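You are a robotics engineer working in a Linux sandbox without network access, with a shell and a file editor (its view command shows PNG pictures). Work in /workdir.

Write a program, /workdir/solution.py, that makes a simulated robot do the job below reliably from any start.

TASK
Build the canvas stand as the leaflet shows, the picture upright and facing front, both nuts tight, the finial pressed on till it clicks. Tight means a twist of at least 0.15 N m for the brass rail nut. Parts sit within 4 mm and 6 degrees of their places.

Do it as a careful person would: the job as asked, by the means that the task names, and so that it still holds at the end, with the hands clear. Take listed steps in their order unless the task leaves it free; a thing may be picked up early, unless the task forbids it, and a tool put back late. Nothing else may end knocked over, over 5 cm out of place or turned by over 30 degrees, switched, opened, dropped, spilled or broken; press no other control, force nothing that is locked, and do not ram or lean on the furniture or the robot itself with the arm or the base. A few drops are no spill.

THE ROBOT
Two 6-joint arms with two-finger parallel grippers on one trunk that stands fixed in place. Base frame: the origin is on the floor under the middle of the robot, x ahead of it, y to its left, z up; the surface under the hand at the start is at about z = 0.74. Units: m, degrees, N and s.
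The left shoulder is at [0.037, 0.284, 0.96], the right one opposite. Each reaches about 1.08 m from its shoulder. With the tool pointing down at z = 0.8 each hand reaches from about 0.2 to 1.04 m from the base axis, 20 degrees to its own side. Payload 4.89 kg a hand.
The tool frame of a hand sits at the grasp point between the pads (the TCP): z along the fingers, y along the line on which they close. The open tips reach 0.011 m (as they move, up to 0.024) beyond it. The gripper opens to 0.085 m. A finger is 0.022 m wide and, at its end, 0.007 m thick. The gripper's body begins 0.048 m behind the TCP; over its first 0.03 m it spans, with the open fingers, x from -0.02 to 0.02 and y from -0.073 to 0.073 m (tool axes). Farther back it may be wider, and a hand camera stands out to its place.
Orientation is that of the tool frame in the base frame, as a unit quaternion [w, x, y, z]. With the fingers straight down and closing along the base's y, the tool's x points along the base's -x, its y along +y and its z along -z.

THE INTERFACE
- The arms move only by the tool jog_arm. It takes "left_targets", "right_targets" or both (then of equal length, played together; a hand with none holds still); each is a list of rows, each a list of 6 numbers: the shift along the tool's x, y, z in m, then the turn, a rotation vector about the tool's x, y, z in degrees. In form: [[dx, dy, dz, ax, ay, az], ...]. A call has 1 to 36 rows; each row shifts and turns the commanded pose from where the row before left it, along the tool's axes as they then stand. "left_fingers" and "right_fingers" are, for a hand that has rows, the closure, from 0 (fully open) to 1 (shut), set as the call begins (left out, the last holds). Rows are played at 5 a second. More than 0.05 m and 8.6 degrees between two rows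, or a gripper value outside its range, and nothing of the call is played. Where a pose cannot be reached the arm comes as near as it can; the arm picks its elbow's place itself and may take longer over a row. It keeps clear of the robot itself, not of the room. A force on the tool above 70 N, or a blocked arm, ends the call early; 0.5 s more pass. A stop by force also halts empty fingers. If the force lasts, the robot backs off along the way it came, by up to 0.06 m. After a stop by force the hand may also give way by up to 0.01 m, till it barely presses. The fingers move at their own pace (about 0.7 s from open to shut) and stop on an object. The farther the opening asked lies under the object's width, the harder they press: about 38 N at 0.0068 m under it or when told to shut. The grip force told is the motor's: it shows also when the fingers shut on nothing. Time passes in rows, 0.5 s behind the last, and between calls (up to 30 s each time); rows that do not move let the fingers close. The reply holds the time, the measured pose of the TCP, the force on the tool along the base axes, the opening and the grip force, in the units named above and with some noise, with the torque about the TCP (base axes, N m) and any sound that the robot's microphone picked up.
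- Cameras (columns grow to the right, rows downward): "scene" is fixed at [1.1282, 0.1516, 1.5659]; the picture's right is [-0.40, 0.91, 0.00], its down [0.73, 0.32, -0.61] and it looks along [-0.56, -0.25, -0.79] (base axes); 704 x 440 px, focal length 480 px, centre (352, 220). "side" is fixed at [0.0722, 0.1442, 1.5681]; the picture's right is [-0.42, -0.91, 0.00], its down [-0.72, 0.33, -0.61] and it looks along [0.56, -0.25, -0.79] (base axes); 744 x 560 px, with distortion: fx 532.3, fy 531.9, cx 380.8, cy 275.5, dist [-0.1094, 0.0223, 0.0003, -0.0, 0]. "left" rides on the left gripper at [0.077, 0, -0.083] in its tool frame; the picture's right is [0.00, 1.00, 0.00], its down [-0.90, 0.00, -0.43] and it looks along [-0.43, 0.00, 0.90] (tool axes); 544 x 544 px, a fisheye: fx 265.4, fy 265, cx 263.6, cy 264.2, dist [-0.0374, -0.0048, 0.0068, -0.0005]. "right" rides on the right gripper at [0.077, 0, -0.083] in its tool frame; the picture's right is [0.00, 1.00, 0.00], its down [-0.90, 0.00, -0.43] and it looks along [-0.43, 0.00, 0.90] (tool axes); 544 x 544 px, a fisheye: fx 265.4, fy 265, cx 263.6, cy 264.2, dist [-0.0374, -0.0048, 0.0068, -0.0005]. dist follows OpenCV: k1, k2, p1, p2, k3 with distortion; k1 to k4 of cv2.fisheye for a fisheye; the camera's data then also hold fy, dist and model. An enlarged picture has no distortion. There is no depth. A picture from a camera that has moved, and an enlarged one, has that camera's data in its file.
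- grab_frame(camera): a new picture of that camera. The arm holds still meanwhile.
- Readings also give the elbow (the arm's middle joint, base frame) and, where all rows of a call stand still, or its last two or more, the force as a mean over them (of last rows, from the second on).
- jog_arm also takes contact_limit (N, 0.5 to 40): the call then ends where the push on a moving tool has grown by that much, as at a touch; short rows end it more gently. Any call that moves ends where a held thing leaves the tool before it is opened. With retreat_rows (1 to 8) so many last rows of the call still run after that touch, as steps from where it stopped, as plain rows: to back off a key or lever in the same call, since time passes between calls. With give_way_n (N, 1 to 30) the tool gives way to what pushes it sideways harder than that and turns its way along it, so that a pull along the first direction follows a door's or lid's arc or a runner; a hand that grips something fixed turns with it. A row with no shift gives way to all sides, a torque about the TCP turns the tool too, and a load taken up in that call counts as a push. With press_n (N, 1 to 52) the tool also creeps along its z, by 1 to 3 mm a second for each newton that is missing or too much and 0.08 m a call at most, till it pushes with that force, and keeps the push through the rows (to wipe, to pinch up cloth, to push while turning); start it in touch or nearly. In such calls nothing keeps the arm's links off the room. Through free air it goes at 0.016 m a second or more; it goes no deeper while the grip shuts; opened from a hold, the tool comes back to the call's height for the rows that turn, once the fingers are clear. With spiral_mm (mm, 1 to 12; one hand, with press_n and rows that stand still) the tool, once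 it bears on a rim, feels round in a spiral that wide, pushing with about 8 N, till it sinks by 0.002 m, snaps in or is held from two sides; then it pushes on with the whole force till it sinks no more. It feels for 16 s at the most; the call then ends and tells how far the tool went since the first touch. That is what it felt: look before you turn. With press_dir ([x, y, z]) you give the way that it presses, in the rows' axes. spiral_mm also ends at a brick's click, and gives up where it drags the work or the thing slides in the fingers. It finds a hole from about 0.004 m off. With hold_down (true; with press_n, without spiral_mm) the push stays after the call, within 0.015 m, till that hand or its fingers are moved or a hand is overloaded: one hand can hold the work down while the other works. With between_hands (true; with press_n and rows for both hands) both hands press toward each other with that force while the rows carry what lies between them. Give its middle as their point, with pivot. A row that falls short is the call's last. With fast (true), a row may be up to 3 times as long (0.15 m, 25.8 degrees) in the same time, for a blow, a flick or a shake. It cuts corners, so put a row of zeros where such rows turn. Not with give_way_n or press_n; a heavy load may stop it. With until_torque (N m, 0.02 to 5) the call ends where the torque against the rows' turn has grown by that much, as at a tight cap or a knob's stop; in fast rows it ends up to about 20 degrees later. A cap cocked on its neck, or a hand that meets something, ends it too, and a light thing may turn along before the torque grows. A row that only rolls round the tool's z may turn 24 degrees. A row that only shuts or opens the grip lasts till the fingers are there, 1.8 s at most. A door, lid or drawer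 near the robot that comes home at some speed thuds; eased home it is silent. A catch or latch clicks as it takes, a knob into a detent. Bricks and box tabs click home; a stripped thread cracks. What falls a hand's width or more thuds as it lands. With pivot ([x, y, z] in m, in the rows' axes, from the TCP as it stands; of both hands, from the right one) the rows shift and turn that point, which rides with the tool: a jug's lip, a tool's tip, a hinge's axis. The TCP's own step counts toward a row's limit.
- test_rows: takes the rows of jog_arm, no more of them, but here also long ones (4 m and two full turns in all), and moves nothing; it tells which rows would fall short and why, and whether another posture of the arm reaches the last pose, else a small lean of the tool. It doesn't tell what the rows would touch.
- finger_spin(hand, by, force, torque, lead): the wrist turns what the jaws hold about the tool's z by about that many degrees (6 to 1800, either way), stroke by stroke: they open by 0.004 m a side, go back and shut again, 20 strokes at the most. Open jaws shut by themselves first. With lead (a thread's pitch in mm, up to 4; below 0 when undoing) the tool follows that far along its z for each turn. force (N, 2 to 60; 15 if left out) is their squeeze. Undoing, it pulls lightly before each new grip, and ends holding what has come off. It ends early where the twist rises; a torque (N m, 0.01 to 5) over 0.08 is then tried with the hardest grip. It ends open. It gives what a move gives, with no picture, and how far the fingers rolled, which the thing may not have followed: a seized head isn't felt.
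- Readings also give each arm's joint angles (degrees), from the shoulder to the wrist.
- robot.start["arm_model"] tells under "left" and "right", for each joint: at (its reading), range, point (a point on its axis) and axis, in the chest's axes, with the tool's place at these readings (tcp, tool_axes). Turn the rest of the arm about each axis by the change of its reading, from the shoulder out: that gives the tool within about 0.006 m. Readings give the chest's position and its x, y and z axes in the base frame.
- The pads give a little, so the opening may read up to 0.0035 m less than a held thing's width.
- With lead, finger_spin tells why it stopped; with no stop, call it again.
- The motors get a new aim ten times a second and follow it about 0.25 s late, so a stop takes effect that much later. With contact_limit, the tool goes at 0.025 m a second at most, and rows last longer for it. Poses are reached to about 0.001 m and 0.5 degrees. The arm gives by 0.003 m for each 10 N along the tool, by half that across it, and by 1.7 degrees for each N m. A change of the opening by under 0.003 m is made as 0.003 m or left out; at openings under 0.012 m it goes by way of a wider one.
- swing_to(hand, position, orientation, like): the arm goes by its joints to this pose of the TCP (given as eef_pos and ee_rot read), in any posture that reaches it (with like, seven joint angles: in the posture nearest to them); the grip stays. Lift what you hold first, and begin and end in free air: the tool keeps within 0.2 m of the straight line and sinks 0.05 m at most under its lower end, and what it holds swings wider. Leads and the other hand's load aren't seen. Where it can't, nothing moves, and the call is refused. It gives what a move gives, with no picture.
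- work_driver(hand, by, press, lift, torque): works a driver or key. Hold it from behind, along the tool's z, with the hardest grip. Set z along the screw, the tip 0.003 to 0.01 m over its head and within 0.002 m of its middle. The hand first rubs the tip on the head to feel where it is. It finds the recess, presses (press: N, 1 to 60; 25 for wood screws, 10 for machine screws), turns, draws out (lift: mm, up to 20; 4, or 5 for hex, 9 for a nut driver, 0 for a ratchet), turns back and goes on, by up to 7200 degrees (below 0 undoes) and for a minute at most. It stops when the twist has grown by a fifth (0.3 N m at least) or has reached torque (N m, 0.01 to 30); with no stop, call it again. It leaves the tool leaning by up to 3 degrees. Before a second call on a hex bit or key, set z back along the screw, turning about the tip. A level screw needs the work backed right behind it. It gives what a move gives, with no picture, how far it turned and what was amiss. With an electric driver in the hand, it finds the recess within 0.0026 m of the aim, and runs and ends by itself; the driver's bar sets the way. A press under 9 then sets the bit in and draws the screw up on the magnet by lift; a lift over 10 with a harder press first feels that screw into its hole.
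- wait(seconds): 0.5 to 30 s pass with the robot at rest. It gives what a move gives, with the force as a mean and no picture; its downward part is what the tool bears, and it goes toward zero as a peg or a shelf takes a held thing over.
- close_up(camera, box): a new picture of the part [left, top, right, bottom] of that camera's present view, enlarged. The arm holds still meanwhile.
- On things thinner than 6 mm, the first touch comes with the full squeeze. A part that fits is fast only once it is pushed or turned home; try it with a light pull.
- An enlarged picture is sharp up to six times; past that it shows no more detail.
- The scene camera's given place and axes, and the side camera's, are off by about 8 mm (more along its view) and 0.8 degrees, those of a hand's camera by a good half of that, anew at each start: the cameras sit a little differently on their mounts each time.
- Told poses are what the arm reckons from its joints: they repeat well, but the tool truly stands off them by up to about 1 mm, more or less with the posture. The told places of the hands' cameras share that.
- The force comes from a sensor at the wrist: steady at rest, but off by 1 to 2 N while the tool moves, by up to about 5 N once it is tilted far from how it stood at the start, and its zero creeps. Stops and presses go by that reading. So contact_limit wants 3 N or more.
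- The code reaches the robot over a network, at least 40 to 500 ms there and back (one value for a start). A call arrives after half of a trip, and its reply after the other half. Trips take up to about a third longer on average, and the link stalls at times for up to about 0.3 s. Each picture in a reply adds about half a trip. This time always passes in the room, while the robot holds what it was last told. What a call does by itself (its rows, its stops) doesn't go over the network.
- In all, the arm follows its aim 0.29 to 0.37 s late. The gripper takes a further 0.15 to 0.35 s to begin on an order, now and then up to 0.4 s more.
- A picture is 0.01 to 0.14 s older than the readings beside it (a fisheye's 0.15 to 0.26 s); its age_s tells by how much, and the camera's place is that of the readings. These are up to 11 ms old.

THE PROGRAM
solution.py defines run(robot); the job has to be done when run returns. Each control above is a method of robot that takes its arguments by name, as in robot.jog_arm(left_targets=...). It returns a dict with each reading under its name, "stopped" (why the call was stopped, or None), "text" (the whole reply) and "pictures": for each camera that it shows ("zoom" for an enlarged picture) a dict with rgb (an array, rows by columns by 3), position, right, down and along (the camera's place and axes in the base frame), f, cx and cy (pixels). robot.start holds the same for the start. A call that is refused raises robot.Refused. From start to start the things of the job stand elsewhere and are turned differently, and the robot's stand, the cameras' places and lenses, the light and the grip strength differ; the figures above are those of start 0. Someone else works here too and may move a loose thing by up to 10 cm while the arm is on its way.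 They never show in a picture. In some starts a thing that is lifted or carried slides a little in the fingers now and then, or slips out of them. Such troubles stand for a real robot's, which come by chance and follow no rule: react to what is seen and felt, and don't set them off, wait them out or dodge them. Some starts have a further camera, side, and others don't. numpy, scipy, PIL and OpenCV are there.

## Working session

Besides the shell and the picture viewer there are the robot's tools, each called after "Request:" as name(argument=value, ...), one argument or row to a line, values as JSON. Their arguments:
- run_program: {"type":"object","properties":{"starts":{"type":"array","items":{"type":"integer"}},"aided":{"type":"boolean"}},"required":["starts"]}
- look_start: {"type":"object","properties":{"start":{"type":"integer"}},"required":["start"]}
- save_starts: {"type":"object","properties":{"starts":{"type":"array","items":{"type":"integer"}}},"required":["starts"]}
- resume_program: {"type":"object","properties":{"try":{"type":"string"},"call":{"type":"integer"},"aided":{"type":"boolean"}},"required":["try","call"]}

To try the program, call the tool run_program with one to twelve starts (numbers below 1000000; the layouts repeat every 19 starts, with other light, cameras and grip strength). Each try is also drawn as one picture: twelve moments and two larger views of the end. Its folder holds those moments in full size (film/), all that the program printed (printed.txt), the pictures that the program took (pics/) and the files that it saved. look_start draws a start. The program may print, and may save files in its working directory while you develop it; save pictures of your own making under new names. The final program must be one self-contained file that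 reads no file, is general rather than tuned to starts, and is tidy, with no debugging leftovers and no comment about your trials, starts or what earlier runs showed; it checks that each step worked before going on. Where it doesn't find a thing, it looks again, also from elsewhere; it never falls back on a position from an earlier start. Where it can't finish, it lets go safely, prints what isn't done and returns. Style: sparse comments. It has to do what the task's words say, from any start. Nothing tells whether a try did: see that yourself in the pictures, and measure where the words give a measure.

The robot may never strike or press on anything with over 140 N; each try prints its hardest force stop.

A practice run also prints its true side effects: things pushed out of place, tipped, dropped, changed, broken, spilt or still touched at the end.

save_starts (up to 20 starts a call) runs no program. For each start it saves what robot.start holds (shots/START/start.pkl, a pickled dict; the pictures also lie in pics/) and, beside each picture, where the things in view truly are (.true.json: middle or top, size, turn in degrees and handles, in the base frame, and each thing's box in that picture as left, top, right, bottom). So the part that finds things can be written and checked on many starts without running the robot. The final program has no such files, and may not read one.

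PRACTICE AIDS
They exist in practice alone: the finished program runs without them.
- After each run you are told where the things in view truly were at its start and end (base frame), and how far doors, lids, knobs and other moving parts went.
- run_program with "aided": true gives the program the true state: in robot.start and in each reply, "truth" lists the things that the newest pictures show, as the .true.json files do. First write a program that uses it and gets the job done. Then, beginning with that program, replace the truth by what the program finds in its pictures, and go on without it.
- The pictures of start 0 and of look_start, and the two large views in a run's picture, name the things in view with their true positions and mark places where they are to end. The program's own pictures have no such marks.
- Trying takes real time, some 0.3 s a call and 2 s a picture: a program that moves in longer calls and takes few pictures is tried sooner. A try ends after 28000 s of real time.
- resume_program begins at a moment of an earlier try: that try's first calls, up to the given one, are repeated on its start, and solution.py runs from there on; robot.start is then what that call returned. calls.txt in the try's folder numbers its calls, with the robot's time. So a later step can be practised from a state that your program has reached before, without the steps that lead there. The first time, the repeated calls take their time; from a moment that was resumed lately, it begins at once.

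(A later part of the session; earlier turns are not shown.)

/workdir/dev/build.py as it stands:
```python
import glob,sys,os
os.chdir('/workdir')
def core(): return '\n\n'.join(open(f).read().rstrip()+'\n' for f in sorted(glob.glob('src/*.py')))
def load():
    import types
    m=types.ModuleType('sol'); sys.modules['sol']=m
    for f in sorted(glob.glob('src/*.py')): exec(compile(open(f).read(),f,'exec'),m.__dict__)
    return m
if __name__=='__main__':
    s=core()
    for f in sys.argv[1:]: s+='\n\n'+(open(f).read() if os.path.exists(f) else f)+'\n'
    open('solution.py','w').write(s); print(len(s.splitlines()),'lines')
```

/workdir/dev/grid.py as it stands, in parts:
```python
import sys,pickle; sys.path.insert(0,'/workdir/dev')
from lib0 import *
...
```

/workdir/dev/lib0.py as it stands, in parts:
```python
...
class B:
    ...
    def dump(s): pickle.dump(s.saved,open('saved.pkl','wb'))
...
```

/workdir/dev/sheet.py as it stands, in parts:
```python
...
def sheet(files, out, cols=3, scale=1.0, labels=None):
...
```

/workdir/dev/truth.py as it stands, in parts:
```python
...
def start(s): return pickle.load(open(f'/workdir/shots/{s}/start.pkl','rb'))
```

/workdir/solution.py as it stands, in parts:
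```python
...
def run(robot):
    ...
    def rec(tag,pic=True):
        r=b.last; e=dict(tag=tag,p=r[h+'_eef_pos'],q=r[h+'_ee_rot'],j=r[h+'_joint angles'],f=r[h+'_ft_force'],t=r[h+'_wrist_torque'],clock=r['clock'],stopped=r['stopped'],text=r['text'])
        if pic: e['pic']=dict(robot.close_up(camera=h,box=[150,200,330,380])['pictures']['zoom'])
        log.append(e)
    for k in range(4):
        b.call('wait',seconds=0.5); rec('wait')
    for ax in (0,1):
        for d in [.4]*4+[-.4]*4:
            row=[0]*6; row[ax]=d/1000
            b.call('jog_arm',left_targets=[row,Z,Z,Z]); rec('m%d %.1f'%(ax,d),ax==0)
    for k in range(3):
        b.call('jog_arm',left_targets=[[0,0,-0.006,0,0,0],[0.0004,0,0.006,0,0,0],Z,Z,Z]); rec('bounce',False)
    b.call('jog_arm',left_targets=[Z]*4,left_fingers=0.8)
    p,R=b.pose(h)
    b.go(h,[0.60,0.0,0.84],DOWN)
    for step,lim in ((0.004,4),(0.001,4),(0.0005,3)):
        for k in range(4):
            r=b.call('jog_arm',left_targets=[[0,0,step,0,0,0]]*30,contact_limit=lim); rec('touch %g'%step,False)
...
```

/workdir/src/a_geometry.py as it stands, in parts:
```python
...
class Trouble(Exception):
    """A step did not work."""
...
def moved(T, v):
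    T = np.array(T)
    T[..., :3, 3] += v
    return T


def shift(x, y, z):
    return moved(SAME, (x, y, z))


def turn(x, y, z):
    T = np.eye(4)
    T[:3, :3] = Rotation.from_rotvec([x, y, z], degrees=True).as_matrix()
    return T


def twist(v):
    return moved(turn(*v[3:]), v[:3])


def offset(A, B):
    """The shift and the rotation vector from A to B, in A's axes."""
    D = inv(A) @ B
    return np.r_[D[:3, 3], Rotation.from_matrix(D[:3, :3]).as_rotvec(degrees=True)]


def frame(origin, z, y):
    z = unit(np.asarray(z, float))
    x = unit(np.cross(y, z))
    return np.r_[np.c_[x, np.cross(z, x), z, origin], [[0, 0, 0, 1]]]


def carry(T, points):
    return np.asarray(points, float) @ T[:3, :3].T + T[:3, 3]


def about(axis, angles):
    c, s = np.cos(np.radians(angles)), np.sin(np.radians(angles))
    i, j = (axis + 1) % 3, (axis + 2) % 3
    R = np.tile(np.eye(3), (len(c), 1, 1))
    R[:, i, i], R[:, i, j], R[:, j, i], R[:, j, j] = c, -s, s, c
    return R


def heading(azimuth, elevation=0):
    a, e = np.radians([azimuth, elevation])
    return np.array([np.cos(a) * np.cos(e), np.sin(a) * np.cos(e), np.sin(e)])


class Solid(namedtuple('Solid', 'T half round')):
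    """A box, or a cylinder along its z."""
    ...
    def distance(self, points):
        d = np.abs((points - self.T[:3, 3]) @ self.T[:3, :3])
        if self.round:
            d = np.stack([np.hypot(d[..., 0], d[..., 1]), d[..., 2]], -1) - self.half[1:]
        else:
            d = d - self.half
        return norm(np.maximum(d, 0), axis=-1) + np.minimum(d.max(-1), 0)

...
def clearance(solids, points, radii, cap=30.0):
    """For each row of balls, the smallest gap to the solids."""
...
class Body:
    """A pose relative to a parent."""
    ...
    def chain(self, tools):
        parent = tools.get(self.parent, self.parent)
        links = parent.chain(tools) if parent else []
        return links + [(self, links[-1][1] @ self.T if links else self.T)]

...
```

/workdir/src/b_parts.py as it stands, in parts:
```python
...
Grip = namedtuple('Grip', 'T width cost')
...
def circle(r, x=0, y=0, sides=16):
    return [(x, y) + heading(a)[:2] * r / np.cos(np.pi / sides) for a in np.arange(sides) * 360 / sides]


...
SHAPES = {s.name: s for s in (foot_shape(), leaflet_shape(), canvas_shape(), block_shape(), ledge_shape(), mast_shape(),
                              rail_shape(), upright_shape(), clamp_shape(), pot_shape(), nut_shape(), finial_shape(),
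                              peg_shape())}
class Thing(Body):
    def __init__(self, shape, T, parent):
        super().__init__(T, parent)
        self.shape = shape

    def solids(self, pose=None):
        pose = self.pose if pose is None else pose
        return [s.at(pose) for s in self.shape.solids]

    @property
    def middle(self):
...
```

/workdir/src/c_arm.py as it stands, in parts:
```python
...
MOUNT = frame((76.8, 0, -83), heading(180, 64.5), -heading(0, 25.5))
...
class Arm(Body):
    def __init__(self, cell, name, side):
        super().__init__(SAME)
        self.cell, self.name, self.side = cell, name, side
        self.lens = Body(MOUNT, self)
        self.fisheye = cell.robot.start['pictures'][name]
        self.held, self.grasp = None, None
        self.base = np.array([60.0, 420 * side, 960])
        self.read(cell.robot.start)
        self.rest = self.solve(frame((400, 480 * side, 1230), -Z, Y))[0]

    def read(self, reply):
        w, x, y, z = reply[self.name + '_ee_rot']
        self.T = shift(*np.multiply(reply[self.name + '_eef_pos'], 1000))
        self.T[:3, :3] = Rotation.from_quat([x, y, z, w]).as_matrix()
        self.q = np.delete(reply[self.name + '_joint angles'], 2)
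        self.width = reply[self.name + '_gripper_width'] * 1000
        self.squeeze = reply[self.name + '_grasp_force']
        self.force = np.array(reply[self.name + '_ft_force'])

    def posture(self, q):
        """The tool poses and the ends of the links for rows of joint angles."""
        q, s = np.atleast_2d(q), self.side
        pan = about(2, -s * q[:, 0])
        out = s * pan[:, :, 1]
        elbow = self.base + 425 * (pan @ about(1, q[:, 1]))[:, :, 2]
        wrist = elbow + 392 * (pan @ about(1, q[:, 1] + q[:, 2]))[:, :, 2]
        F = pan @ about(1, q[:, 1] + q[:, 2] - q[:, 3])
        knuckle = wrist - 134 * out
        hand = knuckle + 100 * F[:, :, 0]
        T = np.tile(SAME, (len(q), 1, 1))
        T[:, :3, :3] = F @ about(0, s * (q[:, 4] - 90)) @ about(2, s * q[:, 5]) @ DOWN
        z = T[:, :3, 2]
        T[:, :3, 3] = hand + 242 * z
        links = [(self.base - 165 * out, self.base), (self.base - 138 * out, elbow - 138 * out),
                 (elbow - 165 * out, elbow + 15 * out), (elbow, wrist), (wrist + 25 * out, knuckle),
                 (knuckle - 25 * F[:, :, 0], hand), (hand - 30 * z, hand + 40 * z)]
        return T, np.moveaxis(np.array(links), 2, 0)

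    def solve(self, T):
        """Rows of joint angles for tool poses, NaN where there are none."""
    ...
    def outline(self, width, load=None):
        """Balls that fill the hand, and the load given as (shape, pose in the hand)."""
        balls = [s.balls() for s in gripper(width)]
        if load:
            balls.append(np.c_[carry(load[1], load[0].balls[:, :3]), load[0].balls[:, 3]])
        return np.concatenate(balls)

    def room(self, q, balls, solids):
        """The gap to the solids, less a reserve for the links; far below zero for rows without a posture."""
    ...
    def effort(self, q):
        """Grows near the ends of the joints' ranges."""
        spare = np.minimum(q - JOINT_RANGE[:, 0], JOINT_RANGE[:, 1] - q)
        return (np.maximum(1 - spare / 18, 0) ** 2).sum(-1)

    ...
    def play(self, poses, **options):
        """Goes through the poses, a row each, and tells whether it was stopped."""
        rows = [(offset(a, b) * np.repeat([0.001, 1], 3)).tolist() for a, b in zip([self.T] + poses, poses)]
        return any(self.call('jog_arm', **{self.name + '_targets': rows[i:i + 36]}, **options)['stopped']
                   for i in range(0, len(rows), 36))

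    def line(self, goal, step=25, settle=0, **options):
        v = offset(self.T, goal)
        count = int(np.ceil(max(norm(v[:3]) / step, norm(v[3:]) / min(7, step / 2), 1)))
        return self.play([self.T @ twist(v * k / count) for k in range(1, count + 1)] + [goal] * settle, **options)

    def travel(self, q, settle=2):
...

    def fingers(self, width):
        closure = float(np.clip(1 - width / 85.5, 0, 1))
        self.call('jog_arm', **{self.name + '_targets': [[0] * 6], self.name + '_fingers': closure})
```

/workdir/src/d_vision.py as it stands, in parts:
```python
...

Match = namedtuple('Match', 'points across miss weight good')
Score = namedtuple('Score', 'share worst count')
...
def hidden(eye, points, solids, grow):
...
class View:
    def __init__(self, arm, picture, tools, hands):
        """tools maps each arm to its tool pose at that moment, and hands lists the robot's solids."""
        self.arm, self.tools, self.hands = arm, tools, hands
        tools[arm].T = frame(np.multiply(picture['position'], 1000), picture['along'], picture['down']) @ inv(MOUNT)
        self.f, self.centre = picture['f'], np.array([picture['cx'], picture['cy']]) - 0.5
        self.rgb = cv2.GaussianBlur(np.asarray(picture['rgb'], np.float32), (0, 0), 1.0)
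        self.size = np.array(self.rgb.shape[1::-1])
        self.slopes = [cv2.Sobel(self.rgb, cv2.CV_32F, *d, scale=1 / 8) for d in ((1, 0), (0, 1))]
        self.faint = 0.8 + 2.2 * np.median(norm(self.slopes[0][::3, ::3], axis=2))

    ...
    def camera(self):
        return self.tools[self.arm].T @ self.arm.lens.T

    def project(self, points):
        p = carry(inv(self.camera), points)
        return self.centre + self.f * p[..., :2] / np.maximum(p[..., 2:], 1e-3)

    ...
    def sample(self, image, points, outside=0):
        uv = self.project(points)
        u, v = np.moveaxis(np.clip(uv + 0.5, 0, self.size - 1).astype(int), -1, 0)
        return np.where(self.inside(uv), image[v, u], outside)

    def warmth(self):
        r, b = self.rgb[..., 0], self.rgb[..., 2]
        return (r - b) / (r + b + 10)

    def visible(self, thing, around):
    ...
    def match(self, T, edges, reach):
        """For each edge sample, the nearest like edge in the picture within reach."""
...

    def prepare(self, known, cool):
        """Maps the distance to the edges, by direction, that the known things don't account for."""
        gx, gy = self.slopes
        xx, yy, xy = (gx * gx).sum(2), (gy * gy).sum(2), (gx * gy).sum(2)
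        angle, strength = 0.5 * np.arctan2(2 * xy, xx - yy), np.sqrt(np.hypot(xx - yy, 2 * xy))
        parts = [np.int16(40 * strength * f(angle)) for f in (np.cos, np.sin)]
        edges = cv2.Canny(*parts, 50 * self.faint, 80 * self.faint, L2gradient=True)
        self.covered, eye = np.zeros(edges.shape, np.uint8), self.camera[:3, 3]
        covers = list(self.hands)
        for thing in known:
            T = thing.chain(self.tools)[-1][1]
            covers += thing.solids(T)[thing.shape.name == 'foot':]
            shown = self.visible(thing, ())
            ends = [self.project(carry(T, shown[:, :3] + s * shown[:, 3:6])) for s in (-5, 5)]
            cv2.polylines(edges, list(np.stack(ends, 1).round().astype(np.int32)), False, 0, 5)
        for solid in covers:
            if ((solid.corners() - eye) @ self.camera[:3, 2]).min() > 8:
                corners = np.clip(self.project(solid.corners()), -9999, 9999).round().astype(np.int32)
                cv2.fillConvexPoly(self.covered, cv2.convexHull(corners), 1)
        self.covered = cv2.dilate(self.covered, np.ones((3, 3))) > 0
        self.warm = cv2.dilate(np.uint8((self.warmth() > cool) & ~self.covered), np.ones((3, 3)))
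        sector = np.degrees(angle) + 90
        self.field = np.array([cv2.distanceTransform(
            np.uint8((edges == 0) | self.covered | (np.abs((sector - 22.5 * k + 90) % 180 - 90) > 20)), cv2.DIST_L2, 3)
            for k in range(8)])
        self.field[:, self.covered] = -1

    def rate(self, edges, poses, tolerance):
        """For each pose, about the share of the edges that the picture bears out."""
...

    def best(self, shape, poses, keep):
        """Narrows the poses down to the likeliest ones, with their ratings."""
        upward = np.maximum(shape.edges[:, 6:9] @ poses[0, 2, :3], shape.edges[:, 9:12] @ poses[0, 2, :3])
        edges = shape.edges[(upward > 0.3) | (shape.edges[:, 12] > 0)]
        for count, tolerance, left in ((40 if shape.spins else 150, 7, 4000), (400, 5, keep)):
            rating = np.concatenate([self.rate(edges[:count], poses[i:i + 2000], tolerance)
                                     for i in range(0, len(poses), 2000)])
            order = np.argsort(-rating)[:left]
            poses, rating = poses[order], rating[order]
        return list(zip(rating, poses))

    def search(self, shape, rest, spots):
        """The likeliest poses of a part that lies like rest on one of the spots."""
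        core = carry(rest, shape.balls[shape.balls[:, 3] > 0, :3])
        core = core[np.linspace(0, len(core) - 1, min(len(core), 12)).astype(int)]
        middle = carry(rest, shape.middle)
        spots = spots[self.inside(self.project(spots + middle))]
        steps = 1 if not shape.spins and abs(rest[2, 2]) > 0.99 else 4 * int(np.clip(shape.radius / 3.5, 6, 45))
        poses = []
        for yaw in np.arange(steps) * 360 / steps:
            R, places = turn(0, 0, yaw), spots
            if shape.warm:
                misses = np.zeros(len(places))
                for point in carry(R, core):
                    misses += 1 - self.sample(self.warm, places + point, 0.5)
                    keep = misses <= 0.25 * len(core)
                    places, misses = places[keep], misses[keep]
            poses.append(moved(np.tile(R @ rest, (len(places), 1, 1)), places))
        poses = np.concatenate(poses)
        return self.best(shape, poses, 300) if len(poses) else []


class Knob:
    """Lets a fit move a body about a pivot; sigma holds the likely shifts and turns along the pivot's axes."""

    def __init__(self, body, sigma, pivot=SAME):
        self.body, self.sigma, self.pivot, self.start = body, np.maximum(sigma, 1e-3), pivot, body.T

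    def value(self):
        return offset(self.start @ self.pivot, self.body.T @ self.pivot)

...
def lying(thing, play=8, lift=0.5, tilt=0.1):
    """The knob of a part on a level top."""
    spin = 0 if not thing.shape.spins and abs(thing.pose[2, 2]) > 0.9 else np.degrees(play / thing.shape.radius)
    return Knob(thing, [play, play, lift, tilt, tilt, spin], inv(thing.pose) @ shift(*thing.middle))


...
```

```bash
cd /workdir; sed -i 's/links = \[(self.base - 165 \* out, self.base), (self.base - 138/links = [(self.base - 165 * out, self.base + out), (self.base - 138/' src/c_arm.py; python3 - <<'E'
import sys,time; sys.path.insert(0,'dev')
import build,truth,numpy as np,glob,os
m=build.load()
class C: pass
D=[]
for k in os.listdir('shots'):
    st=truth.start(k); c=C(); c.robot=C(); c.robot.start=st
    for h,s in(('left',1),('right',-1)):
        a=m.Arm(c,h,s); p=st['pictures'][h]
        told=m.frame(np.multiply(p['position'],1000),p['along'],p['down'])
        D.append(np.r_[m.offset(a.T,told@m.inv(m.MOUNT)),m.offset(a.T,a.posture(a.q)[0][0]),a.solve(a.T)[0]-a.q])
np.set_printoptions(precision=2,suppress=True,linewidth=200)
print(np.mean(D,0)); print(np.std(D,0)); print(m.MOUNT,a.rest,len(a.outline(20))); print(np.array(D)[:12,:6])
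import pickle
for s in (3,22,41):
    L=pickle.load(open(f'runs/009_start{s}/log.pkl','rb')); D=[]
    for e in L:
        if 'pic' in e:
            p=e['pic']; told=m.frame(np.multiply(p['position'],1000),p['along'],p['down'])
            a.read({'right_ee_rot':e['q'],'right_eef_pos':e['p'],'right_joint angles':e['j'],'right_gripper_width':0,'right_grasp_force':0,'right_ft_force':0})
            D.append(m.offset(a.T,told@m.inv(m.MOUNT)))
    print(np.mean(D,0),np.std(D,0))
V=pickle.load(open('runs/007_start3/saved.pkl','rb'))
for k,p in V.items():
    T=np.eye(4); T[:3,:3]=p['tcp'][1]; T[:3,3]=p['tcp'][0]*1000
    print(k,m.offset(T,m.frame(np.multiply(p['position'],1000),p['along'],p['down'])@m.inv(m.MOUNT)))
E
```

```text
[-0.04 -0.03  0.05  0.02  0.02  0.    0.   -0.11  0.07  0.    0.01  0.01  0.   -0.01  0.    0.01 -0.   -0.  ]
[0.5  0.49 0.45 0.06 0.06 0.06 0.25 0.36 0.32 0.02 0.06 0.06 0.04 0.03 0.04 0.06 0.02 0.05]
[[  0.    -0.9   -0.43  76.8 ]
 [  1.    -0.     0.     0.  ]
 [ -0.    -0.43   0.9  -83.  ]
 [  0.     0.     0.     1.  ]] [-32.85 -21.54  94.22  72.68  90.   -32.85] 310
[[ 0.58  0.71 -0.03 -0.03  0.17 -0.05]
 [-0.76  0.27  0.63 -0.01  0.1  -0.04]
 [ 0.25  0.97 -0.35  0.02  0.08 -0.07]
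 [-0.88 -0.1   0.5  -0.01  0.04 -0.04]
 [-0.61  0.2  -0.31 -0.06 -0.01  0.04]
 [ 0.36 -0.68  0.47 -0.04 -0.02  0.03]
 [ 0.85  0.36 -0.46 -0.    0.03  0.03]
 [-0.66  0.57  0.44  0.    0.14  0.02]
 [-0.14  0.69 -0.24  0.01 -0.03 -0.08]
 [-0.51  0.    0.29  0.04 -0.01 -0.04]
 [ 0.08 -0.86 -0.43  0.02  0.05  0.02]
 [ 0.53  0.1   0.15  0.09  0.    0.03]]
[ 0.5   0.77 -0.25 -0.02  0.06 -0.05] [0.13 0.05 0.1  0.01 0.01 0.01]
[ 0.13  0.5  -0.28 -0.05  0.06  0.1 ] [0.05 0.2  0.05 0.01 0.   0.  ]
[ 0.41  0.21 -0.29 -0.06  0.05  0.08] [0.15 0.14 0.11 0.01 0.01 0.  ]
foot_top [ 0.97  1.04 -0.27  0.03  0.13  0.  ]
foot_top2 [ 0.59  1.    0.12 -0.11  0.15 -0.04]
foot_top3 [ 0.85 -0.18  0.12  0.02  0.03 -0.03]
bars_top [ 0.18  1.4   0.13 -0.01  0.17  0.07]
up_a [0.55 0.45 0.5  0.04 0.14 0.03]
up_b [ 0.58  0.82 -0.59  0.16  0.15 -0.03]
rail [ 0.36  0.65  0.09 -0.07  0.25 -0.04]
nut_top [ 0.22  0.89  0.02  0.03  0.15 -0.1 ]
ledge_top [ 0.17  0.49 -0.22  0.09  0.23 -0.05]
clamp_top [ 0.43 -0.04 -0.25 -0.02  0.15 -0.09]
fin_top [ 0.68  0.81 -0.06  0.02  0.09 -0.1 ]
clamp_s [ 0.6  -0.09 -0.64  0.09  0.12 -0.06]
ledge_s [ 0.29 -0.4  -0.71  0.02  0.1  -0.07]
fin_s [-0.02 -0.9  -0.27 -0.14  0.07 -0.09]
nut_s [ 0.46  0.15 -0.71 -0.11  0.04 -0.07]
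foot_s [ 0.42 -0.22 -0.45  0.11 -0.14 -0.04]
canvas_s [-0.03 -0.81 -0.09  0.2  -0.16 -0.11]
bars_s [ 1.1  -0.23 -0.67 -0.04  0.01 -0.08]
foot_s2 [ 0.29  0.91 -0.38 -0.04  0.15 -0.03]
up_s2 [ 0.54  0.17 -0.57  0.17 -0.04 -0.11]
```

```bash
cd /workdir; python3 - <<'E'
import re
p='src/c_arm.py'; s=open(p).read()
s=s.replace("""        self.held, self.grasp = None, None
""","""        self.held, self.grasp, self.trim = None, None, SAME
""")
s=s.replace("""        self.T[:3, :3] = Rotation.from_quat([x, y, z, w]).as_matrix()
""","""        self.T[:3, :3] = Rotation.from_quat([x, y, z, w]).as_matrix()
        self.T = self.T @ self.trim
""")
s=s.replace("""    def fingers(self, width):""","""    def window(self, points):
        \"\"\"The box of the fisheye picture whose enlargement shows the points.\"\"\"
        p = carry(inv(self.lens.pose), points)
        xy = np.clip(p[:, :2] / np.maximum(p[:, 2:], 0.3 * norm(p[:, :2], axis=1, keepdims=True)), -1.4, 1.4)
        half = np.clip(np.ptp(xy, axis=0).max() / 2, 0.18, 1.1)
        middle = np.clip((xy.min(0) + xy.max(0)) / 2, half - 1.4, 1.4 - half)
        corners, c = middle + half * np.array([[[-1, -1], [-1, 1], [1, -1], [1, 1]]]), self.fisheye
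        K = np.array([[c['f'], 0, c['cx']], [0, c['fy'], c['cy']], [0, 0, 1]])
        u, v = cv2.fisheye.distortPoints(corners, K, np.array(c['dist'], float))[0].T
        edges = u[:2].max(), v[::2].max(), u[2:].min(), v[1::2].min()
        return [int(np.clip(e, 0, size)) for e, size in zip(edges, 2 * c['rgb'].shape[1::-1])]

    def fingers(self, width):""")
open(p,'w').write(s)
p='src/d_vision.py'; s=open(p).read()
s=s.replace("""    def best(self, shape, poses, keep):
        \"\"\"Narrows the poses down to the likeliest ones, with their ratings.\"\"\"
        upward = np.maximum(shape.edges[:, 6:9] @ poses[0, 2, :3], shape.edges[:, 9:12] @ poses[0, 2, :3])
        edges = shape.edges[(upward > 0.3) | (shape.edges[:, 12] > 0)]
        for count, tolerance, left in ((40 if shape.spins else 150, 7, 4000), (400, 5, keep)):
            rating = np.concatenate([self.rate(edges[:count], poses[i:i + 2000], tolerance)
                                     for i in range(0, len(poses), 2000)])
            order = np.argsort(-rating)[:left]
            poses, rating = poses[order], rating[order]
        return list(zip(rating, poses))

    def search(self, shape, rest, spots):
        \"\"\"The likeliest poses of a part that lies like rest on one of the spots.\"\"\"
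""","""    def best(self, edges, poses, tolerance, keep):
        rating = np.concatenate([self.rate(edges, poses[i:i + 1000], tolerance) for i in range(0, len(poses), 1000)])
        order = np.argsort(-rating)[:keep]
        return poses[order], rating[order]

    def search(self, shape, rest, spots, pitch):
        \"\"\"The likeliest poses, with their ratings, of a part that lies like rest on one of the spots.\"\"\"
        upward = np.maximum(shape.edges[:, 6:9] @ rest[2, :3], shape.edges[:, 9:12] @ rest[2, :3])
        edges = shape.edges[(upward > 0.3) | (shape.edges[:, 12] > 0)]
""")
s=s.replace("4 * int(np.clip(shape.radius / 3.5, 6, 45))","4 * int(np.clip(shape.radius / pitch, 6, 45))")
s=s.replace("""            poses.append(moved(np.tile(R @ rest, (len(places), 1, 1)), places))
        poses = np.concatenate(poses)
        return self.best(shape, poses, 300) if len(poses) else []
""","""            if len(places):
                tried = moved(np.tile(R @ rest, (len(places), 1, 1)), places)
                poses.append(self.best(edges[:40 if shape.spins else 150], tried, 2 * pitch, 5000 // steps)[0])
        return list(zip(*self.best(edges, np.concatenate(poses), 1.3 * pitch, 300))) if poses else []
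""")
s=s.replace("""    def __init__(self, body, sigma, pivot=SAME):
        self.body, self.sigma, self.pivot, self.start = body, np.maximum(sigma, 1e-3), pivot, body.T
""","""    def __init__(self, body, sigma, pivot=SAME, start=None):
        self.body, self.sigma, self.pivot = body, np.maximum(sigma, 1e-3), pivot
        self.start = body.T if start is None else start
""")
s=s.replace("""    spin = 0 if not thing.shape.spins and abs(thing.pose[2, 2]) > 0.9 else np.degrees(play / thing.shape.radius)
    return Knob(thing, [play, play, lift, tilt, tilt, spin], inv(thing.pose) @ shift(*thing.middle))
""","""    T, middle = thing.T, carry(thing.T, thing.shape.middle)
    spin = 0 if not thing.shape.spins and abs(T[2, 2]) > 0.9 else np.degrees(play / thing.shape.radius)
    up = thing.up
    axis = np.cross(T[:3, :3] @ up, Z)
    level = shift(*middle[:2], thing.level) @ turn(*np.degrees(axis)) @ shift(*-middle) @ T
    return Knob(thing, [play, play, lift, tilt, tilt, spin], inv(T) @ shift(*middle), level)
""")
open(p,'w').write(s)
p='src/b_parts.py'; s=open(p).read()
s=s.replace("""        super().__init__(T, parent)
        self.shape = shape
""","""        super().__init__(T, parent)
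        self.shape, self.seat = shape, None
        self.settle()

    def settle(self):
        \"\"\"Notes how the part lies: its upward direction, and the height of its middle.\"\"\"
        self.up, self.level = self.T[2, :3], carry(self.T, self.shape.middle)[2]
""")
open(p,'w').write(s)
E
cat > src/e_cell.py <<'E'
# The work place: what is known to be where, and how it is found

ROBOT = [box((-150, 180), (-600, 600), (0, 790)), rod((0, 0, 700), (0, 0, 1800), 70), box((-900, -260), (-2000, 2000), (0, 3000))]
LOOSE = ('canvas', 'ledge', 'mast', 'rail', 'upright', 'upright', 'clamp', 'pot', 'nut', 'nut', 'finial', 'peg', 'peg')
WORK_AREA = box((170, 1100), (-600, 500), (-1, 1))


def patch(centre, half):
    return np.array([centre + half * heading(a) for a in range(0, 360, 45)])


def grid(area, pitch):
    xs, ys = (np.arange(-h, h + 0.1, pitch) for h in area.half[:2])
    return carry(area.T, np.stack(np.meshgrid(xs, ys, [0.0]), -1).reshape(-1, 3))


def overhead(ways, tools):
    return 4 * (1 - ways[:, 2])


class Cell:
    def __init__(self, robot):
        self.robot = robot
        self.arms = [Arm(self, 'left', 1), Arm(self, 'right', -1)]
        self.table, self.things, self.foot, self.mat = Body(shift(0, 0, 740)), [], None, WORK_AREA
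        self.clutter = [box((170, 1600), (-1200, 1200), (0, 300))]

    def call(self, tool, **arguments):
        reply = getattr(self.robot, tool)(**arguments)
        for arm in self.arms:
            arm.read(reply)
        return reply

    def other(self, arm):
        return self.arms[arm is self.arms[0]]

    def top(self, sink=0):
        return box((-2000, 2000), (-2000, 2000), (-500, -sink), self.table.T)

    def standing(self, *skip):
        return (ROBOT + [s.at(self.table.T) for s in self.clutter]
                + [s for t in self.things if t not in skip for s in t.solids()])

    def obstacles(self, *skip):
        return [self.top()] + self.standing(*skip)

    def look(self, targets):
        """One picture from each arm in targets, of the points given there."""
        tools, views = {arm: Body(arm.T) for arm in self.arms}, []
        for arm, points in targets.items():
            picture = self.robot.close_up(camera=arm.name, box=arm.window(points))['pictures']['zoom']
            views.append(View(arm, picture, tools, arm.solids()[7:-2] + self.other(arm).solids()))
            arm.trim, arm.T = arm.trim @ inv(arm.T) @ tools[arm].T, tools[arm].T
        return views

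    def vantage(self, arms, points, ranges, wish, ignore=(), avoid=None, aim=14):
        """The arm and the posture from which a camera sees the points best; wish prices the directions and poses."""
        az, el, roll, far = np.array(list(itertools.product(
            range(0, 360, 20), (10, 22, 35, 50, 65, 78, 89), range(0, 360, 30), ranges))).T
        ahead = about(2, az) @ about(1, -90 - el)
        ways, cameras = -ahead[:, :, 2], np.tile(SAME, (len(az), 1, 1))
        cameras[:, :3, :3] = ahead @ about(2, roll) @ turn(-aim, 0, 0)[:3, :3]
        cameras[:, :3, 3] = points.mean(0) + far[:, None] * ways
        screens = [s for t in self.things if t not in ignore for s in t.solids()]
        found = []
        for arm in arms:
            tools = cameras @ inv(arm.lens.T)
            q, others = arm.solve(tools), avoid or []
            cost = wish(ways, tools) + arm.effort(q) + np.abs(q - arm.q).max(1) / 150 + np.abs(far / ranges[0] - 1)
            order = np.argsort(cost)[:min(np.isfinite(cost).sum(), 1200)]
            balls, solids, here = arm.outline(arm.width), self.obstacles() + others, []
            for batch in np.array_split(order, len(order) // 60 + 1):
                for i in batch[arm.room(q[batch], balls, solids) > 24]:
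                    if not here or cost[i] < min(here)[0]:
                        here.append((cost[i] + 4 * hidden(cameras[i, :3, 3], points, screens + others, 3).mean(), i))
                if here and cost[batch[-1]] >= min(here)[0]:
                    break
            found += [(c, arm, q[i]) for c, i in sorted(here)[:1]]
        if not found:
            raise Trouble('no place to look from')
        return min(found, key=lambda f: f[0])[1:]

    def make_way(self, arm, postures):
        """Sends the other arm to rest if it is near any of the arm's postures."""
        other = self.other(arm)
        load = arm.held and (arm.held.shape, arm.held.T)
        if arm.room(postures, arm.outline(arm.width, load), other.solids()).min() < 29:
            other.travel(other.rest)

    def go(self, arm, q, settle=2):
        self.make_way(arm, q)
        try:
            arm.travel(q, settle)
        except Slipped:
            raise
        except Trouble:
            self.other(arm).travel(self.other(arm).rest)
            arm.travel(q, settle)

    def inspect(self, points, ranges, wish=overhead, arms=None, **options):
        arm, q = self.vantage(arms or [a for a in self.arms if not a.held], points, ranges, wish, **options)
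        self.go(arm, q, 3)
        return self.look({arm: points})[0]

    def locate(self, shape, views, area, known, rests=None, pitch=4):
        """The best match for a part in the views, as a thing with its score."""
        spots, rated, solids = grid(area.at(self.table.T), pitch), [], [s for t in known for s in t.solids()]
        for view in views:
            view.prepare(known)
            for rest in rests or shape.rests[:1]:
                rated += view.search(shape, rest, spots, pitch)
        tried, results = [], []
        for pose, _ in sorted(rated, key=lambda r: -r[1]):
            marks = carry(pose, [shape.middle + shape.radius / 3 * e for e in (Z, -Z, Y)[:2 + (shape.spins == 1)]])
            if any(norm(marks - m, axis=1).max() < 3 * pitch for m in tried):
                continue
            tried.append(marks)
            if clearance(solids, carry(pose, shape.balls[None, :, :3]), shape.balls[:, 3])[0] < -2 * pitch:
                continue
            thing = Thing(shape, inv(self.table.T) @ pose, self.table)
            near = [v for v in views if v.inside(v.project(thing.middle), 10)]
            slack = [Knob(v.tools[v.arm], [0.5, 0.5, 0.5, 0, 0, 0], start=v.told) for v in near]
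            score = fit(near, [thing], [lying(thing)] + slack, known, pitch * np.array([1.2, 0.8, 0.5, 0.3, 0.25]))[thing]
            for knob in slack:
                knob.body.T = knob.start
            results.append((thing, score))
            if len(results) == 6:
                break
        return max(results, key=lambda r: r[1].share + 0.5 * r[1].worst, default=(None, Score(0, 0, 0)))

    def find_landmarks(self):
        for x, y in ((620, -60), (500, -250), (750, -200), (500, 200), (800, 200)):
            view = self.inspect(patch(np.array([x, y, 740]), 400), (640, 580, 700), aim=18)
            foot, score = self.locate(SHAPES['foot'], [view], WORK_AREA, [], pitch=6)
            if score.share < 0.55:
                continue
            near = box((-330, 330), (-330, 330), (-1, 1), shift(*foot.T[:3, 3]))
            leaflet, score = self.locate(SHAPES['leaflet'], [view], near, [foot], pitch=8)
            if score.share > 0.5:
                self.foot, self.things = foot, [foot, leaflet]
                self.clutter = [box((170, 1600), (-1200, 1200), (0, 200)), box((-300, 300), (20, 700), (0, 275), leaflet.T)]
                return view
        raise Trouble('the foot and the leaflet were not found')

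    def calibrate(self):
        """Finds how the hand cameras sit, and the table's height, from views of the foot."""
        foot, views, knobs = self.foot, [], []
        points = carry(foot.pose, foot.shape.corners)
        for arm in self.arms:
            before = []
            for height in (1, 1, 0.7, 0.7, 0.7):
                def wish(ways, tools):
                    alike = [np.exp(((tools[:, :3, :3] * T[:3, :3]).sum((1, 2)) - 3) / 1.2) for T in before]
                    return 6 * np.abs(ways[:, 2] - height) + 4 * sum(alike)

                view = self.inspect(points, (330, 400, 470), wish, [arm], ignore=[foot])
                before.append(arm.T)
                knob, seen = Knob(view.tools[arm], [6, 6, 6, 0.5, 0.5, 0.5]), self.spot_foot(view)
                view.tools[arm].T = foot.pose @ inv(seen) @ view.tools[arm].T
                if fit([view], [foot], [knob], self.things, (6, 4, 3, 2, 1.3, 1))[foot].share > 0.5:
                    views.append(view)
                    knobs.append(knob)
            if sum(v.arm is arm for v in views) < 3:
                raise Trouble('the %s camera could not be calibrated' % arm.name)
        for knob in knobs:
            knob.sigma = np.array([0.5, 0.5, 0.5, 0.06, 0.06, 0.06])
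        knobs += [Knob(arm.lens, [4, 4, 4, 0.5, 0.5, 0.5]) for arm in self.arms]
        knobs += [Knob(self.table, [0, 0, 3, 0, 0, 0]), lying(foot, 10, 0, 0)]
        fit(views, [foot], knobs, self.things, (2, 2, 1.5, 1, 1, 0.9))

    def spot_foot(self, view):
        """The foot's pose, roughly, where one view shows it within a few centimetres of the known one."""
        view.prepare([])
        places = grid(box((-24, 24), (-24, 24), (-1, 1)), 3)
        poses = np.concatenate([moved(np.tile(self.foot.pose @ turn(0, 0, a), (len(places), 1, 1)), places)
                                for a in (-2, 0, 2)])
        return view.best(self.foot.shape.edges, poses, 6, 1)[0][0]

    def find_mat(self, view):
        """The blue mat round the foot. Off it, the table is taken to be cluttered."""
        pitch, area = 5, box((100, 1200), (-650, 550), (-1, 1))
        points = grid(area.at(self.table.T), pitch).reshape(-1, int(2 * area.half[0] / pitch) + 1, 3)
        r, g, b = np.moveaxis(view.rgb, 2, 0)
        blue = np.uint8(view.sample((view.warmth() < COOL) & (g > r + 0.2 * (b - r)) & (b > g), points))
        blue = cv2.morphologyEx(blue, cv2.MORPH_OPEN, np.ones((3, 3)))
        count, labels = cv2.connectedComponents(cv2.dilate(blue | (self.foot.solids()[0].distance(points) < 9), np.ones((9, 9))))
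        nearest = norm(points - self.foot.middle, axis=2).argmin()
        T = self.things[1].T
        inside = carry(inv(T), points[(labels == labels.flat[nearest]) & (blue > 0)])
        inside = np.r_[inside, carry(inv(T) @ self.foot.T, self.foot.shape.corners)]
        (x0, y0, _), (x1, y1, _) = np.percentile(inside, (0.1, 99.9), 0)
        self.mat = box((x0, x1), (y0, min(y1, -96)), (-1, 1), T)

    def survey(self):
        for arm in self.arms:
            arm.line(moved(arm.T, max(1130 - arm.T[2, 3], 0) * Z), 45)
        overview = self.find_landmarks()
        self.calibrate()
        leaflet = self.things[1]
        fit([overview], [leaflet], [lying(leaflet)], self.things, (12, 8, 5, 3, 2))
        self.find_mat(overview)
        area = Solid(self.mat.T, self.mat.half + [70, 30, 0], False)
        count = int(area.half[0] // 130) + 1
        views = [self.inspect(patch(carry(self.table.T @ area.T, (x, 0, 0)), 225), (470, 420, 530), aim=18)
                 for x in np.linspace(-1, 1, count) * (area.half[0] - 170)]
        for name in LOOSE:
            thing, score = self.locate(SHAPES[name], views, area, self.things)
            if score.share > 0.5:
                self.things.append(thing)
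                if name == 'canvas':
                    self.things.append(Thing(SHAPES['block'], thing.T @ shift(0, 0, -8), self.table))
        (x0, y0, _), (x1, y1, _) = -area.half, area.half
        self.clutter = [box((x0 - 600, x0), (-900, 900), (0, 70), area.T), box((x1, x1 + 600), (-900, 900), (0, 70), area.T),
                        box((-900, 900), (y1, y1 + 900), (0, 70), area.T), self.clutter[1]]
E
python3 - <<'E'
p='/workdir/src/d_vision.py'; s=open(p).read()
s=s.replace("def prepare(self, known, cool):","def prepare(self, known):").replace("self.warmth() > cool","self.warmth() > COOL")
s=s.replace("Match = namedtuple","COOL = -0.05\nMatch = namedtuple")
s=s.replace("""        tools[arm].T = frame(np.multiply(picture['position'], 1000), picture['along'], picture['down']) @ inv(MOUNT)
""","""        self.told = frame(np.multiply(picture['position'], 1000), picture['along'], picture['down']) @ inv(MOUNT)
        tools[arm].T = self.told
""")
open(p,'w').write(s)
E
cat > dev/hooks.py <<'E'
# ---- dev hooks (not in the final program)
import pickle as _pk, time as _tm, os as _os, traceback as _tb
np.set_printoptions(precision=1, suppress=True, linewidth=220)
_LOG = open('log.txt', 'w') if not globals().get('OFFLINE') else None
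_S = dict(clock=0, nv=0, nf=0, ncall=0, cell=None, t0=_tm.time())
def log(*a):
    t = '%6.1f c%d ' % (_S['clock'], _S['ncall']) + ' '.join(str(x) for x in a)
    if _LOG: _LOG.write(t + '\n'); _LOG.flush()
    else: print(t)
def tname(b):
    return b.shape.name if hasattr(b, 'shape') else getattr(b, 'name', 'lens' if isinstance(b.parent, Arm) else 'tool')
def dump_state(c):
    def ref(p): return ('arm', p.name) if isinstance(p, Arm) else ('table',) if p is c.table else ('thing', c.things.index(p))
    return dict(table=c.table.T, mat=tuple(c.mat), clutter=[tuple(s) for s in c.clutter],
                things=[dict(name=t.shape.name, T=t.T, parent=ref(t.parent), up=t.up, level=t.level, seat=t.seat and t.seat.label) for t in c.things],
                arms=[dict(T=a.T, q=a.q, width=a.width, lens=a.lens.T, trim=a.trim, grasp=a.grasp and tuple(a.grasp)) for a in c.arms])
def load_state(c, d, arms=True):
    c.table.T = d['table']; c.mat = Solid(*d['mat']); c.clutter = [Solid(*s) for s in d['clutter']]
    c.things = [Thing(SHAPES[t['name']], t['T'], c.table) for t in d['things']]
    c.foot = c.things[0] if c.things else None
    for a, e in zip(c.arms, d['arms']):
        a.lens.T = e['lens']; a.grasp = e['grasp'] and Grip(*e['grasp']); a.held = None
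        if arms: a.T, a.q, a.width, a.trim = e['T'], e['q'], e['width'], e['trim']
    for t, e in zip(c.things, d['things']):
        p = e['parent']; t.up, t.level = e['up'], e['level']
        if p[0] == 'arm': t.parent = c.arms[p[1] == 'right']; t.parent.held = t
        if p[0] == 'thing': t.parent = c.things[p[1]]
        if e['seat']:
            t.seat = [s for s in c.seats if s.label == e['seat']][0]; t.seat.part = t
def overlay(view, things, around, reach=0.9):
    im = cv2.resize(view.raw, None, fx=1.5, fy=1.5, interpolation=cv2.INTER_CUBIC)
    for t in things:
        e = view.visible(t, around)
        if len(e) < 1: continue
        m = view.match(t.chain(view.tools)[-1][1], e, reach)
        for uv, g in zip(view.project(m.points), m.good):
            cv2.circle(im, tuple(int(((x + .5) * 1.5 - .5) * 8) for x in uv), 11, (0, 255, 0) if g else (255, 0, 60), -1, 16, 3)
    return im
def save_jpg(name, im): cv2.imwrite(name, im[..., ::-1], [1, 88])
_vi = View.__init__
def _vinit(self, arm, picture, tools, hands):
    _vi(self, arm, picture, tools, hands); self.raw = np.ascontiguousarray(picture['rgb']); self.id = _S['nv']; _S['nv'] += 1; _S['ncall'] += 1
    if _LOG:
        d = {k: v for k, v in picture.items() if k != 'rgb'}; d['png'] = cv2.imencode('.png', self.raw)[1]
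        _pk.dump(dict(picture=d, arm=arm.name, state=dump_state(arm.cell)), open('v%03d.pkl' % self.id, 'wb'))
        log('view', self.id, arm.name, 'f', self.f, 'eye', self.camera[:3, 3], 'faint %.1f' % self.faint, 'cam-tcp', offset(arm.T, self.told)[:3])
View.__init__ = _vinit
_fit = fit; _quiet = [0]
def fit(views, things, knobs, around, *a, **k):
    t0 = _tm.process_time(); before = [kn.body.T for kn in knobs]; r = _fit(views, things, knobs, around, *a, **k)
    if not _quiet[0]:
        log('fit', _S['nf'], 'views', [v.id for v in views], ' '.join('%s(%.2f %.2f %d)' % (tname(t), *r[t]) for t in things), '%.1fs' % (_tm.process_time() - t0))
        log('      ', ' '.join('%s%s' % (tname(kn.body), np.array2string(kn.value(), precision=2, floatmode='fixed', sign='+').replace(' ', ',')) for kn in knobs))
        if _LOG:
            for v in views: save_jpg('f%03d_%03d.jpg' % (_S['nf'], v.id), overlay(v, things, around))
        _S['nf'] += 1
    return r
_loc = Cell.locate
def _locate(self, shape, views, area, known, *a, **k):
    t0 = _tm.process_time(); _quiet[0] += 1
    try: t, s = _loc(self, shape, views, area, known, *a, **k)
    finally: _quiet[0] -= 1
    log('locate', shape.name, [v.id for v in views], '(%.2f %.2f %d)' % tuple(s), t and t.middle, t and t.pose[:3, 0].round(2).tolist(), t and t.up, '%.1fs' % (_tm.process_time() - t0))
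    return t, s
Cell.locate = _locate
_call = Cell.call
def _ccall(self, tool, **k):
    _S['cell'] = self; r = _call(self, tool, **k); _S['clock'] = r['clock']; _S['ncall'] += 1
    h = k.get('hand') or ('left' if 'left_targets' in k else 'right'); a = self.arms[h == 'right']
    rows = np.array(k.get(h + '_targets', [[0] * 6])); extra = {x: y for x, y in k.items() if 'targets' not in x}
    tail = [l for l in r['text'].split('\n') if not l.startswith(('left', 'right', 'chest', 'clock'))]
    log('  ', tool, h[0], len(rows), 'd', rows[:, :3].sum(0) * 1000, extra or '', '->', a.T[:3, 3], 'F', a.force, 'M', r[h + '_wrist_torque'], 'w %.1f/%.0f' % (a.width, a.squeeze),
        ' '.join(tail).replace('the force on the tool changed by as much as was asked; the commanded pose now lies on the row\'s line, as far along as the tool got', 'TOUCH'))
    return r
Cell.call = _ccall
def wrap(cls, name, show=lambda self, r, *a, **k: ''):
    f = getattr(cls, name)
    def g(self, *a, **k):
        t0 = _tm.process_time()
        try: r = f(self, *a, **k)
        except Trouble as e:
            log('!!', name, type(e).__name__, e); raise
        log(name, show(self, r, *a, **k), '%.1fs' % (_tm.process_time() - t0)); return r
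    setattr(cls, name, g)
wrap(Cell, 'vantage', lambda s, r, *a, **k: '%s %s' % (r[0].name, r[1].round()))
wrap(Arm, 'route', lambda s, r, *a, **k: '%s %d legs' % (s.name, len(r)))
wrap(Cell, 'find_mat', lambda s, r, *a, **k: '%s %s' % (s.mat.T[:3, 3], s.mat.half))
E
cat > dev/t_survey.py <<'E'
def run(robot):
    c = Cell(robot)
    try: c.survey()
    except Exception: log(_tb.format_exc())
    _pk.dump(dump_state(c), open('state_survey.pkl', 'wb'))
    print(_S['clock'], 'cpu', _tm.process_time(), 'wall', _tm.time() - _S['t0'], len(c.things), _os.getcwd(), _os.cpu_count())
E
cat > dev/off.py <<'E'
"""offline helpers: m = module with hooks; mock robot"""
import sys,pickle,os,numpy as np,cv2,time
sys.path.insert(0,'/workdir/dev')
import build,truth
m=build.load(); m.OFFLINE=True
exec(compile(open('/workdir/dev/hooks.py').read(),'dev/hooks.py','exec'),m.__dict__)
for f in ('hooks2',):
    if os.path.exists(f'/workdir/dev/{f}.py'): exec(compile(open(f'/workdir/dev/{f}.py').read(),f,'exec'),m.__dict__)
from scipy.spatial.transform import Rotation as Rot
class Mock:
    def __init__(s,k=0): s.start=truth.start(k); s.r=dict(s.start); s.r.update(stopped=None,text='',clock=0); s.rows=0
    def jog_arm(s,**k):
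        for a in s.cell.arms:
            if a.name+'_targets' not in k: continue
            T=a.T@m.inv(a.trim); rows=k[a.name+'_targets']; assert 1<=len(rows)<=36
            for r in rows:
                r=np.array(r,float); assert m.norm(r[:3])<=.05 and m.norm(r[3:])<=8.6,r
                T=T@m.twist(r*np.repeat([1000,1],3))
            q=a.solve(T)[0]
            if np.isfinite(q).all(): s.r[a.name+'_joint angles']=np.insert(q,2,0)
            s.r[a.name+'_eef_pos']=T[:3,3]/1000; s.r[a.name+'_ee_rot']=np.roll(Rot.from_matrix(T[:3,:3]).as_quat(),1)
            s.r['clock']+=len(rows)*.2+.8
            if a.name+'_fingers' in k: s.r[a.name+'_gripper_width']=.0855*(1-k[a.name+'_fingers'])
        return s.r
def cell(k=0):
    r=Mock(k); c=getattr(m,'Job',m.Cell)(r); r.cell=c; return c
def view(c,run,i,state=True,tools=None):
    d=pickle.load(open(f'/workdir/runs/{run}/v{i:03d}.pkl','rb')); p=dict(d['picture']); p['rgb']=cv2.imdecode(p['png'],1)
    if state: m.load_state(c,d['state'])
    else:
        for a,e in zip(c.arms,d['state']['arms']): a.T,a.q,a.width=e['T'],e['q'],e['width']
    a=c.arms[d['arm']=='right']
    v=m.View(a,p,tools or {x:m.Body(x.T) for x in c.arms},a.solids()[7:-2]+c.other(a).solids()); v.id=i; return v
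def from_truth(c,k):
    c.things=[]; L=truth.load(k); out=[]
    foot=[t for t in L if t['name']=='easel foot'][0]
    L.sort(key=lambda t:(t is not foot,t['name']!='leaflet',abs(t['centre'][1]-foot['centre'][1])))
    nl=0
    for t in L:
        n=t['name'].split()[-1]; s=m.SHAPES[n]; x,y=np.array(t['centre'][:2])*1000
        if n=='leaflet':
            nl+=1
            if nl>1: continue
        T=m.shift(x,y,0)@m.turn(0,0,t['yaw'])
        if n in('upright','mast'): T=T@m.shift(0,0,s.corners[:,1].max())@m.turn(-90,0,0)@m.shift(*-s.middle)
        else: T=T@s.rests[0]
        c.things.append(m.Thing(s,T,c.table))
    c.foot=c.things[0]; lf=c.things[1].T
    fx,fy=c.foot.T[:2,3]
    c.mat=m.box((-360,360),(-175,175),(-1,1),m.shift(fx,fy+50,0)@m.turn(0,0,180))
    return c
def show(ims,out='/tmp/o.png',cols=3,scale=1,labels=None):
    from sheet import sheet; from PIL import Image
    sheet([Image.fromarray(i) for i in ims],out,cols,scale,labels)
E
python3 - <<'E'
import sys; sys.path.insert(0,'/workdir/dev')
from off import *
c=cell(3)
V=pickle.load(open('runs/008_start3/saved.pkl','rb'))
print({k:(v['f'],v['position']) for k,v in V.items() if k.startswith('ov')})
for a in c.arms: a.line(m.moved(a.T,100*m.Z),45)
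a,q=c.vantage(c.arms,m.patch(np.array([620,-60,740]),400),(640,580,700),m.overhead,aim=18); c.go(a,q); print(a.lens.pose, a.window(m.patch(np.array([620,-60,740]),400)))
a=c.arms[0]; ims=[]
for k in('ov1','ov2','ov3'):
    p=V[k]; a.T=m.frame(np.multiply(p['position'],1000),p['along'],p['down'])@m.inv(m.MOUNT)
    v=m.View(a,p,{x:m.Body(x.T) for x in c.arms},a.solids()[7:-2])
    foot,s=c.locate(m.SHAPES['foot'],[v],m.WORK_AREA,[],pitch=6)
    near=m.box((-330,330),(-330,330),(-1,1),m.shift(*foot.T[:3,3]))
    lf,s=c.locate(m.SHAPES['leaflet'],[v],near,[foot],pitch=8)
    ims+=[m.overlay(v,[foot,lf],[],2),cv2.resize(np.dstack([v.warm*255,np.uint8(v.field.min(0)==0)*255,v.covered*np.uint8(255)]),None,fx=1.5,fy=1.5)]
show(ims[::2]+ims[1::2],scale=.7)
E
```

```text
{'ov1': (265.4, array([0.4, 0.1, 1.2])), 'ov2': (265.4, array([0.8, 0.1, 1.2])), 'ov3': (265.4, array([0.3, 0.1, 1.2]))}
   1.4 c1    jog_arm l 3 d [  -0.2    0.  -100. ]  -> [ 625.5  408.9 1095.1] F [0. 0. 0.] M [0.0, 0.0, 0.0] w 85.1/0 
   2.8 c2    jog_arm r 3 d [   0.    0. -100.]  -> [ 581.6 -164.9 1139.3] F [0. 0. 0.] M [0.0, 0.0, 0.0] w 85.1/0 
   2.8 c2 vantage right [ 9. 12. 58. 73. 80. 29.] 0.0s
   2.8 c2 route right 1 legs 0.0s
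   4.8 c3    jog_arm r 6 d [ -11.    18.5 -142.2]  -> [ 593.6 -156.  1282.5] F [0. 0. 0.] M [0.0, 0.0, 0.0] w 85.1/0 
[[   0.3    0.8    0.4  518.1]
 [   0.9   -0.4    0.  -145.5]
 [   0.2    0.4   -0.9 1366. ]
 [   0.     0.     0.     1. ]] [130, 54, 376, 307]
   4.8 c4 locate foot [0] (0.53 0.46 178) [584.2  20.3 767.3] [-1.0, -0.06, -0.0] [0. 0. 1.] 4.4s
   4.8 c4 locate leaflet [0] (0.55 0.00 11) [590.3 189.5 863.1] [-1.0, 0.01, -0.0] [0. 0. 1.] 1.5s
   4.8 c5 locate foot [1] (0.30 0.21 106) [1009.3  317.3  767.3] [0.02, -1.0, 0.0] [0. 0. 1.] 2.5s
   4.8 c5 locate leaflet [1] (0.38 0.10 18) [1059.2    4.4  863. ] [0.99, 0.16, 0.0] [0. 0. 1.] 1.8s
   4.8 c6 locate foot [2] (0.36 0.24 96) [374.1 430.5 767.3] [0.99, -0.14, -0.0] [0. 0. 1.] 2.2s
   4.8 c6 locate leaflet [2] (0.35 0.24 34) [259.2 111.6 863.1] [0.02, -1.0, -0.0] [0. 0. 1.] 1.0s
```

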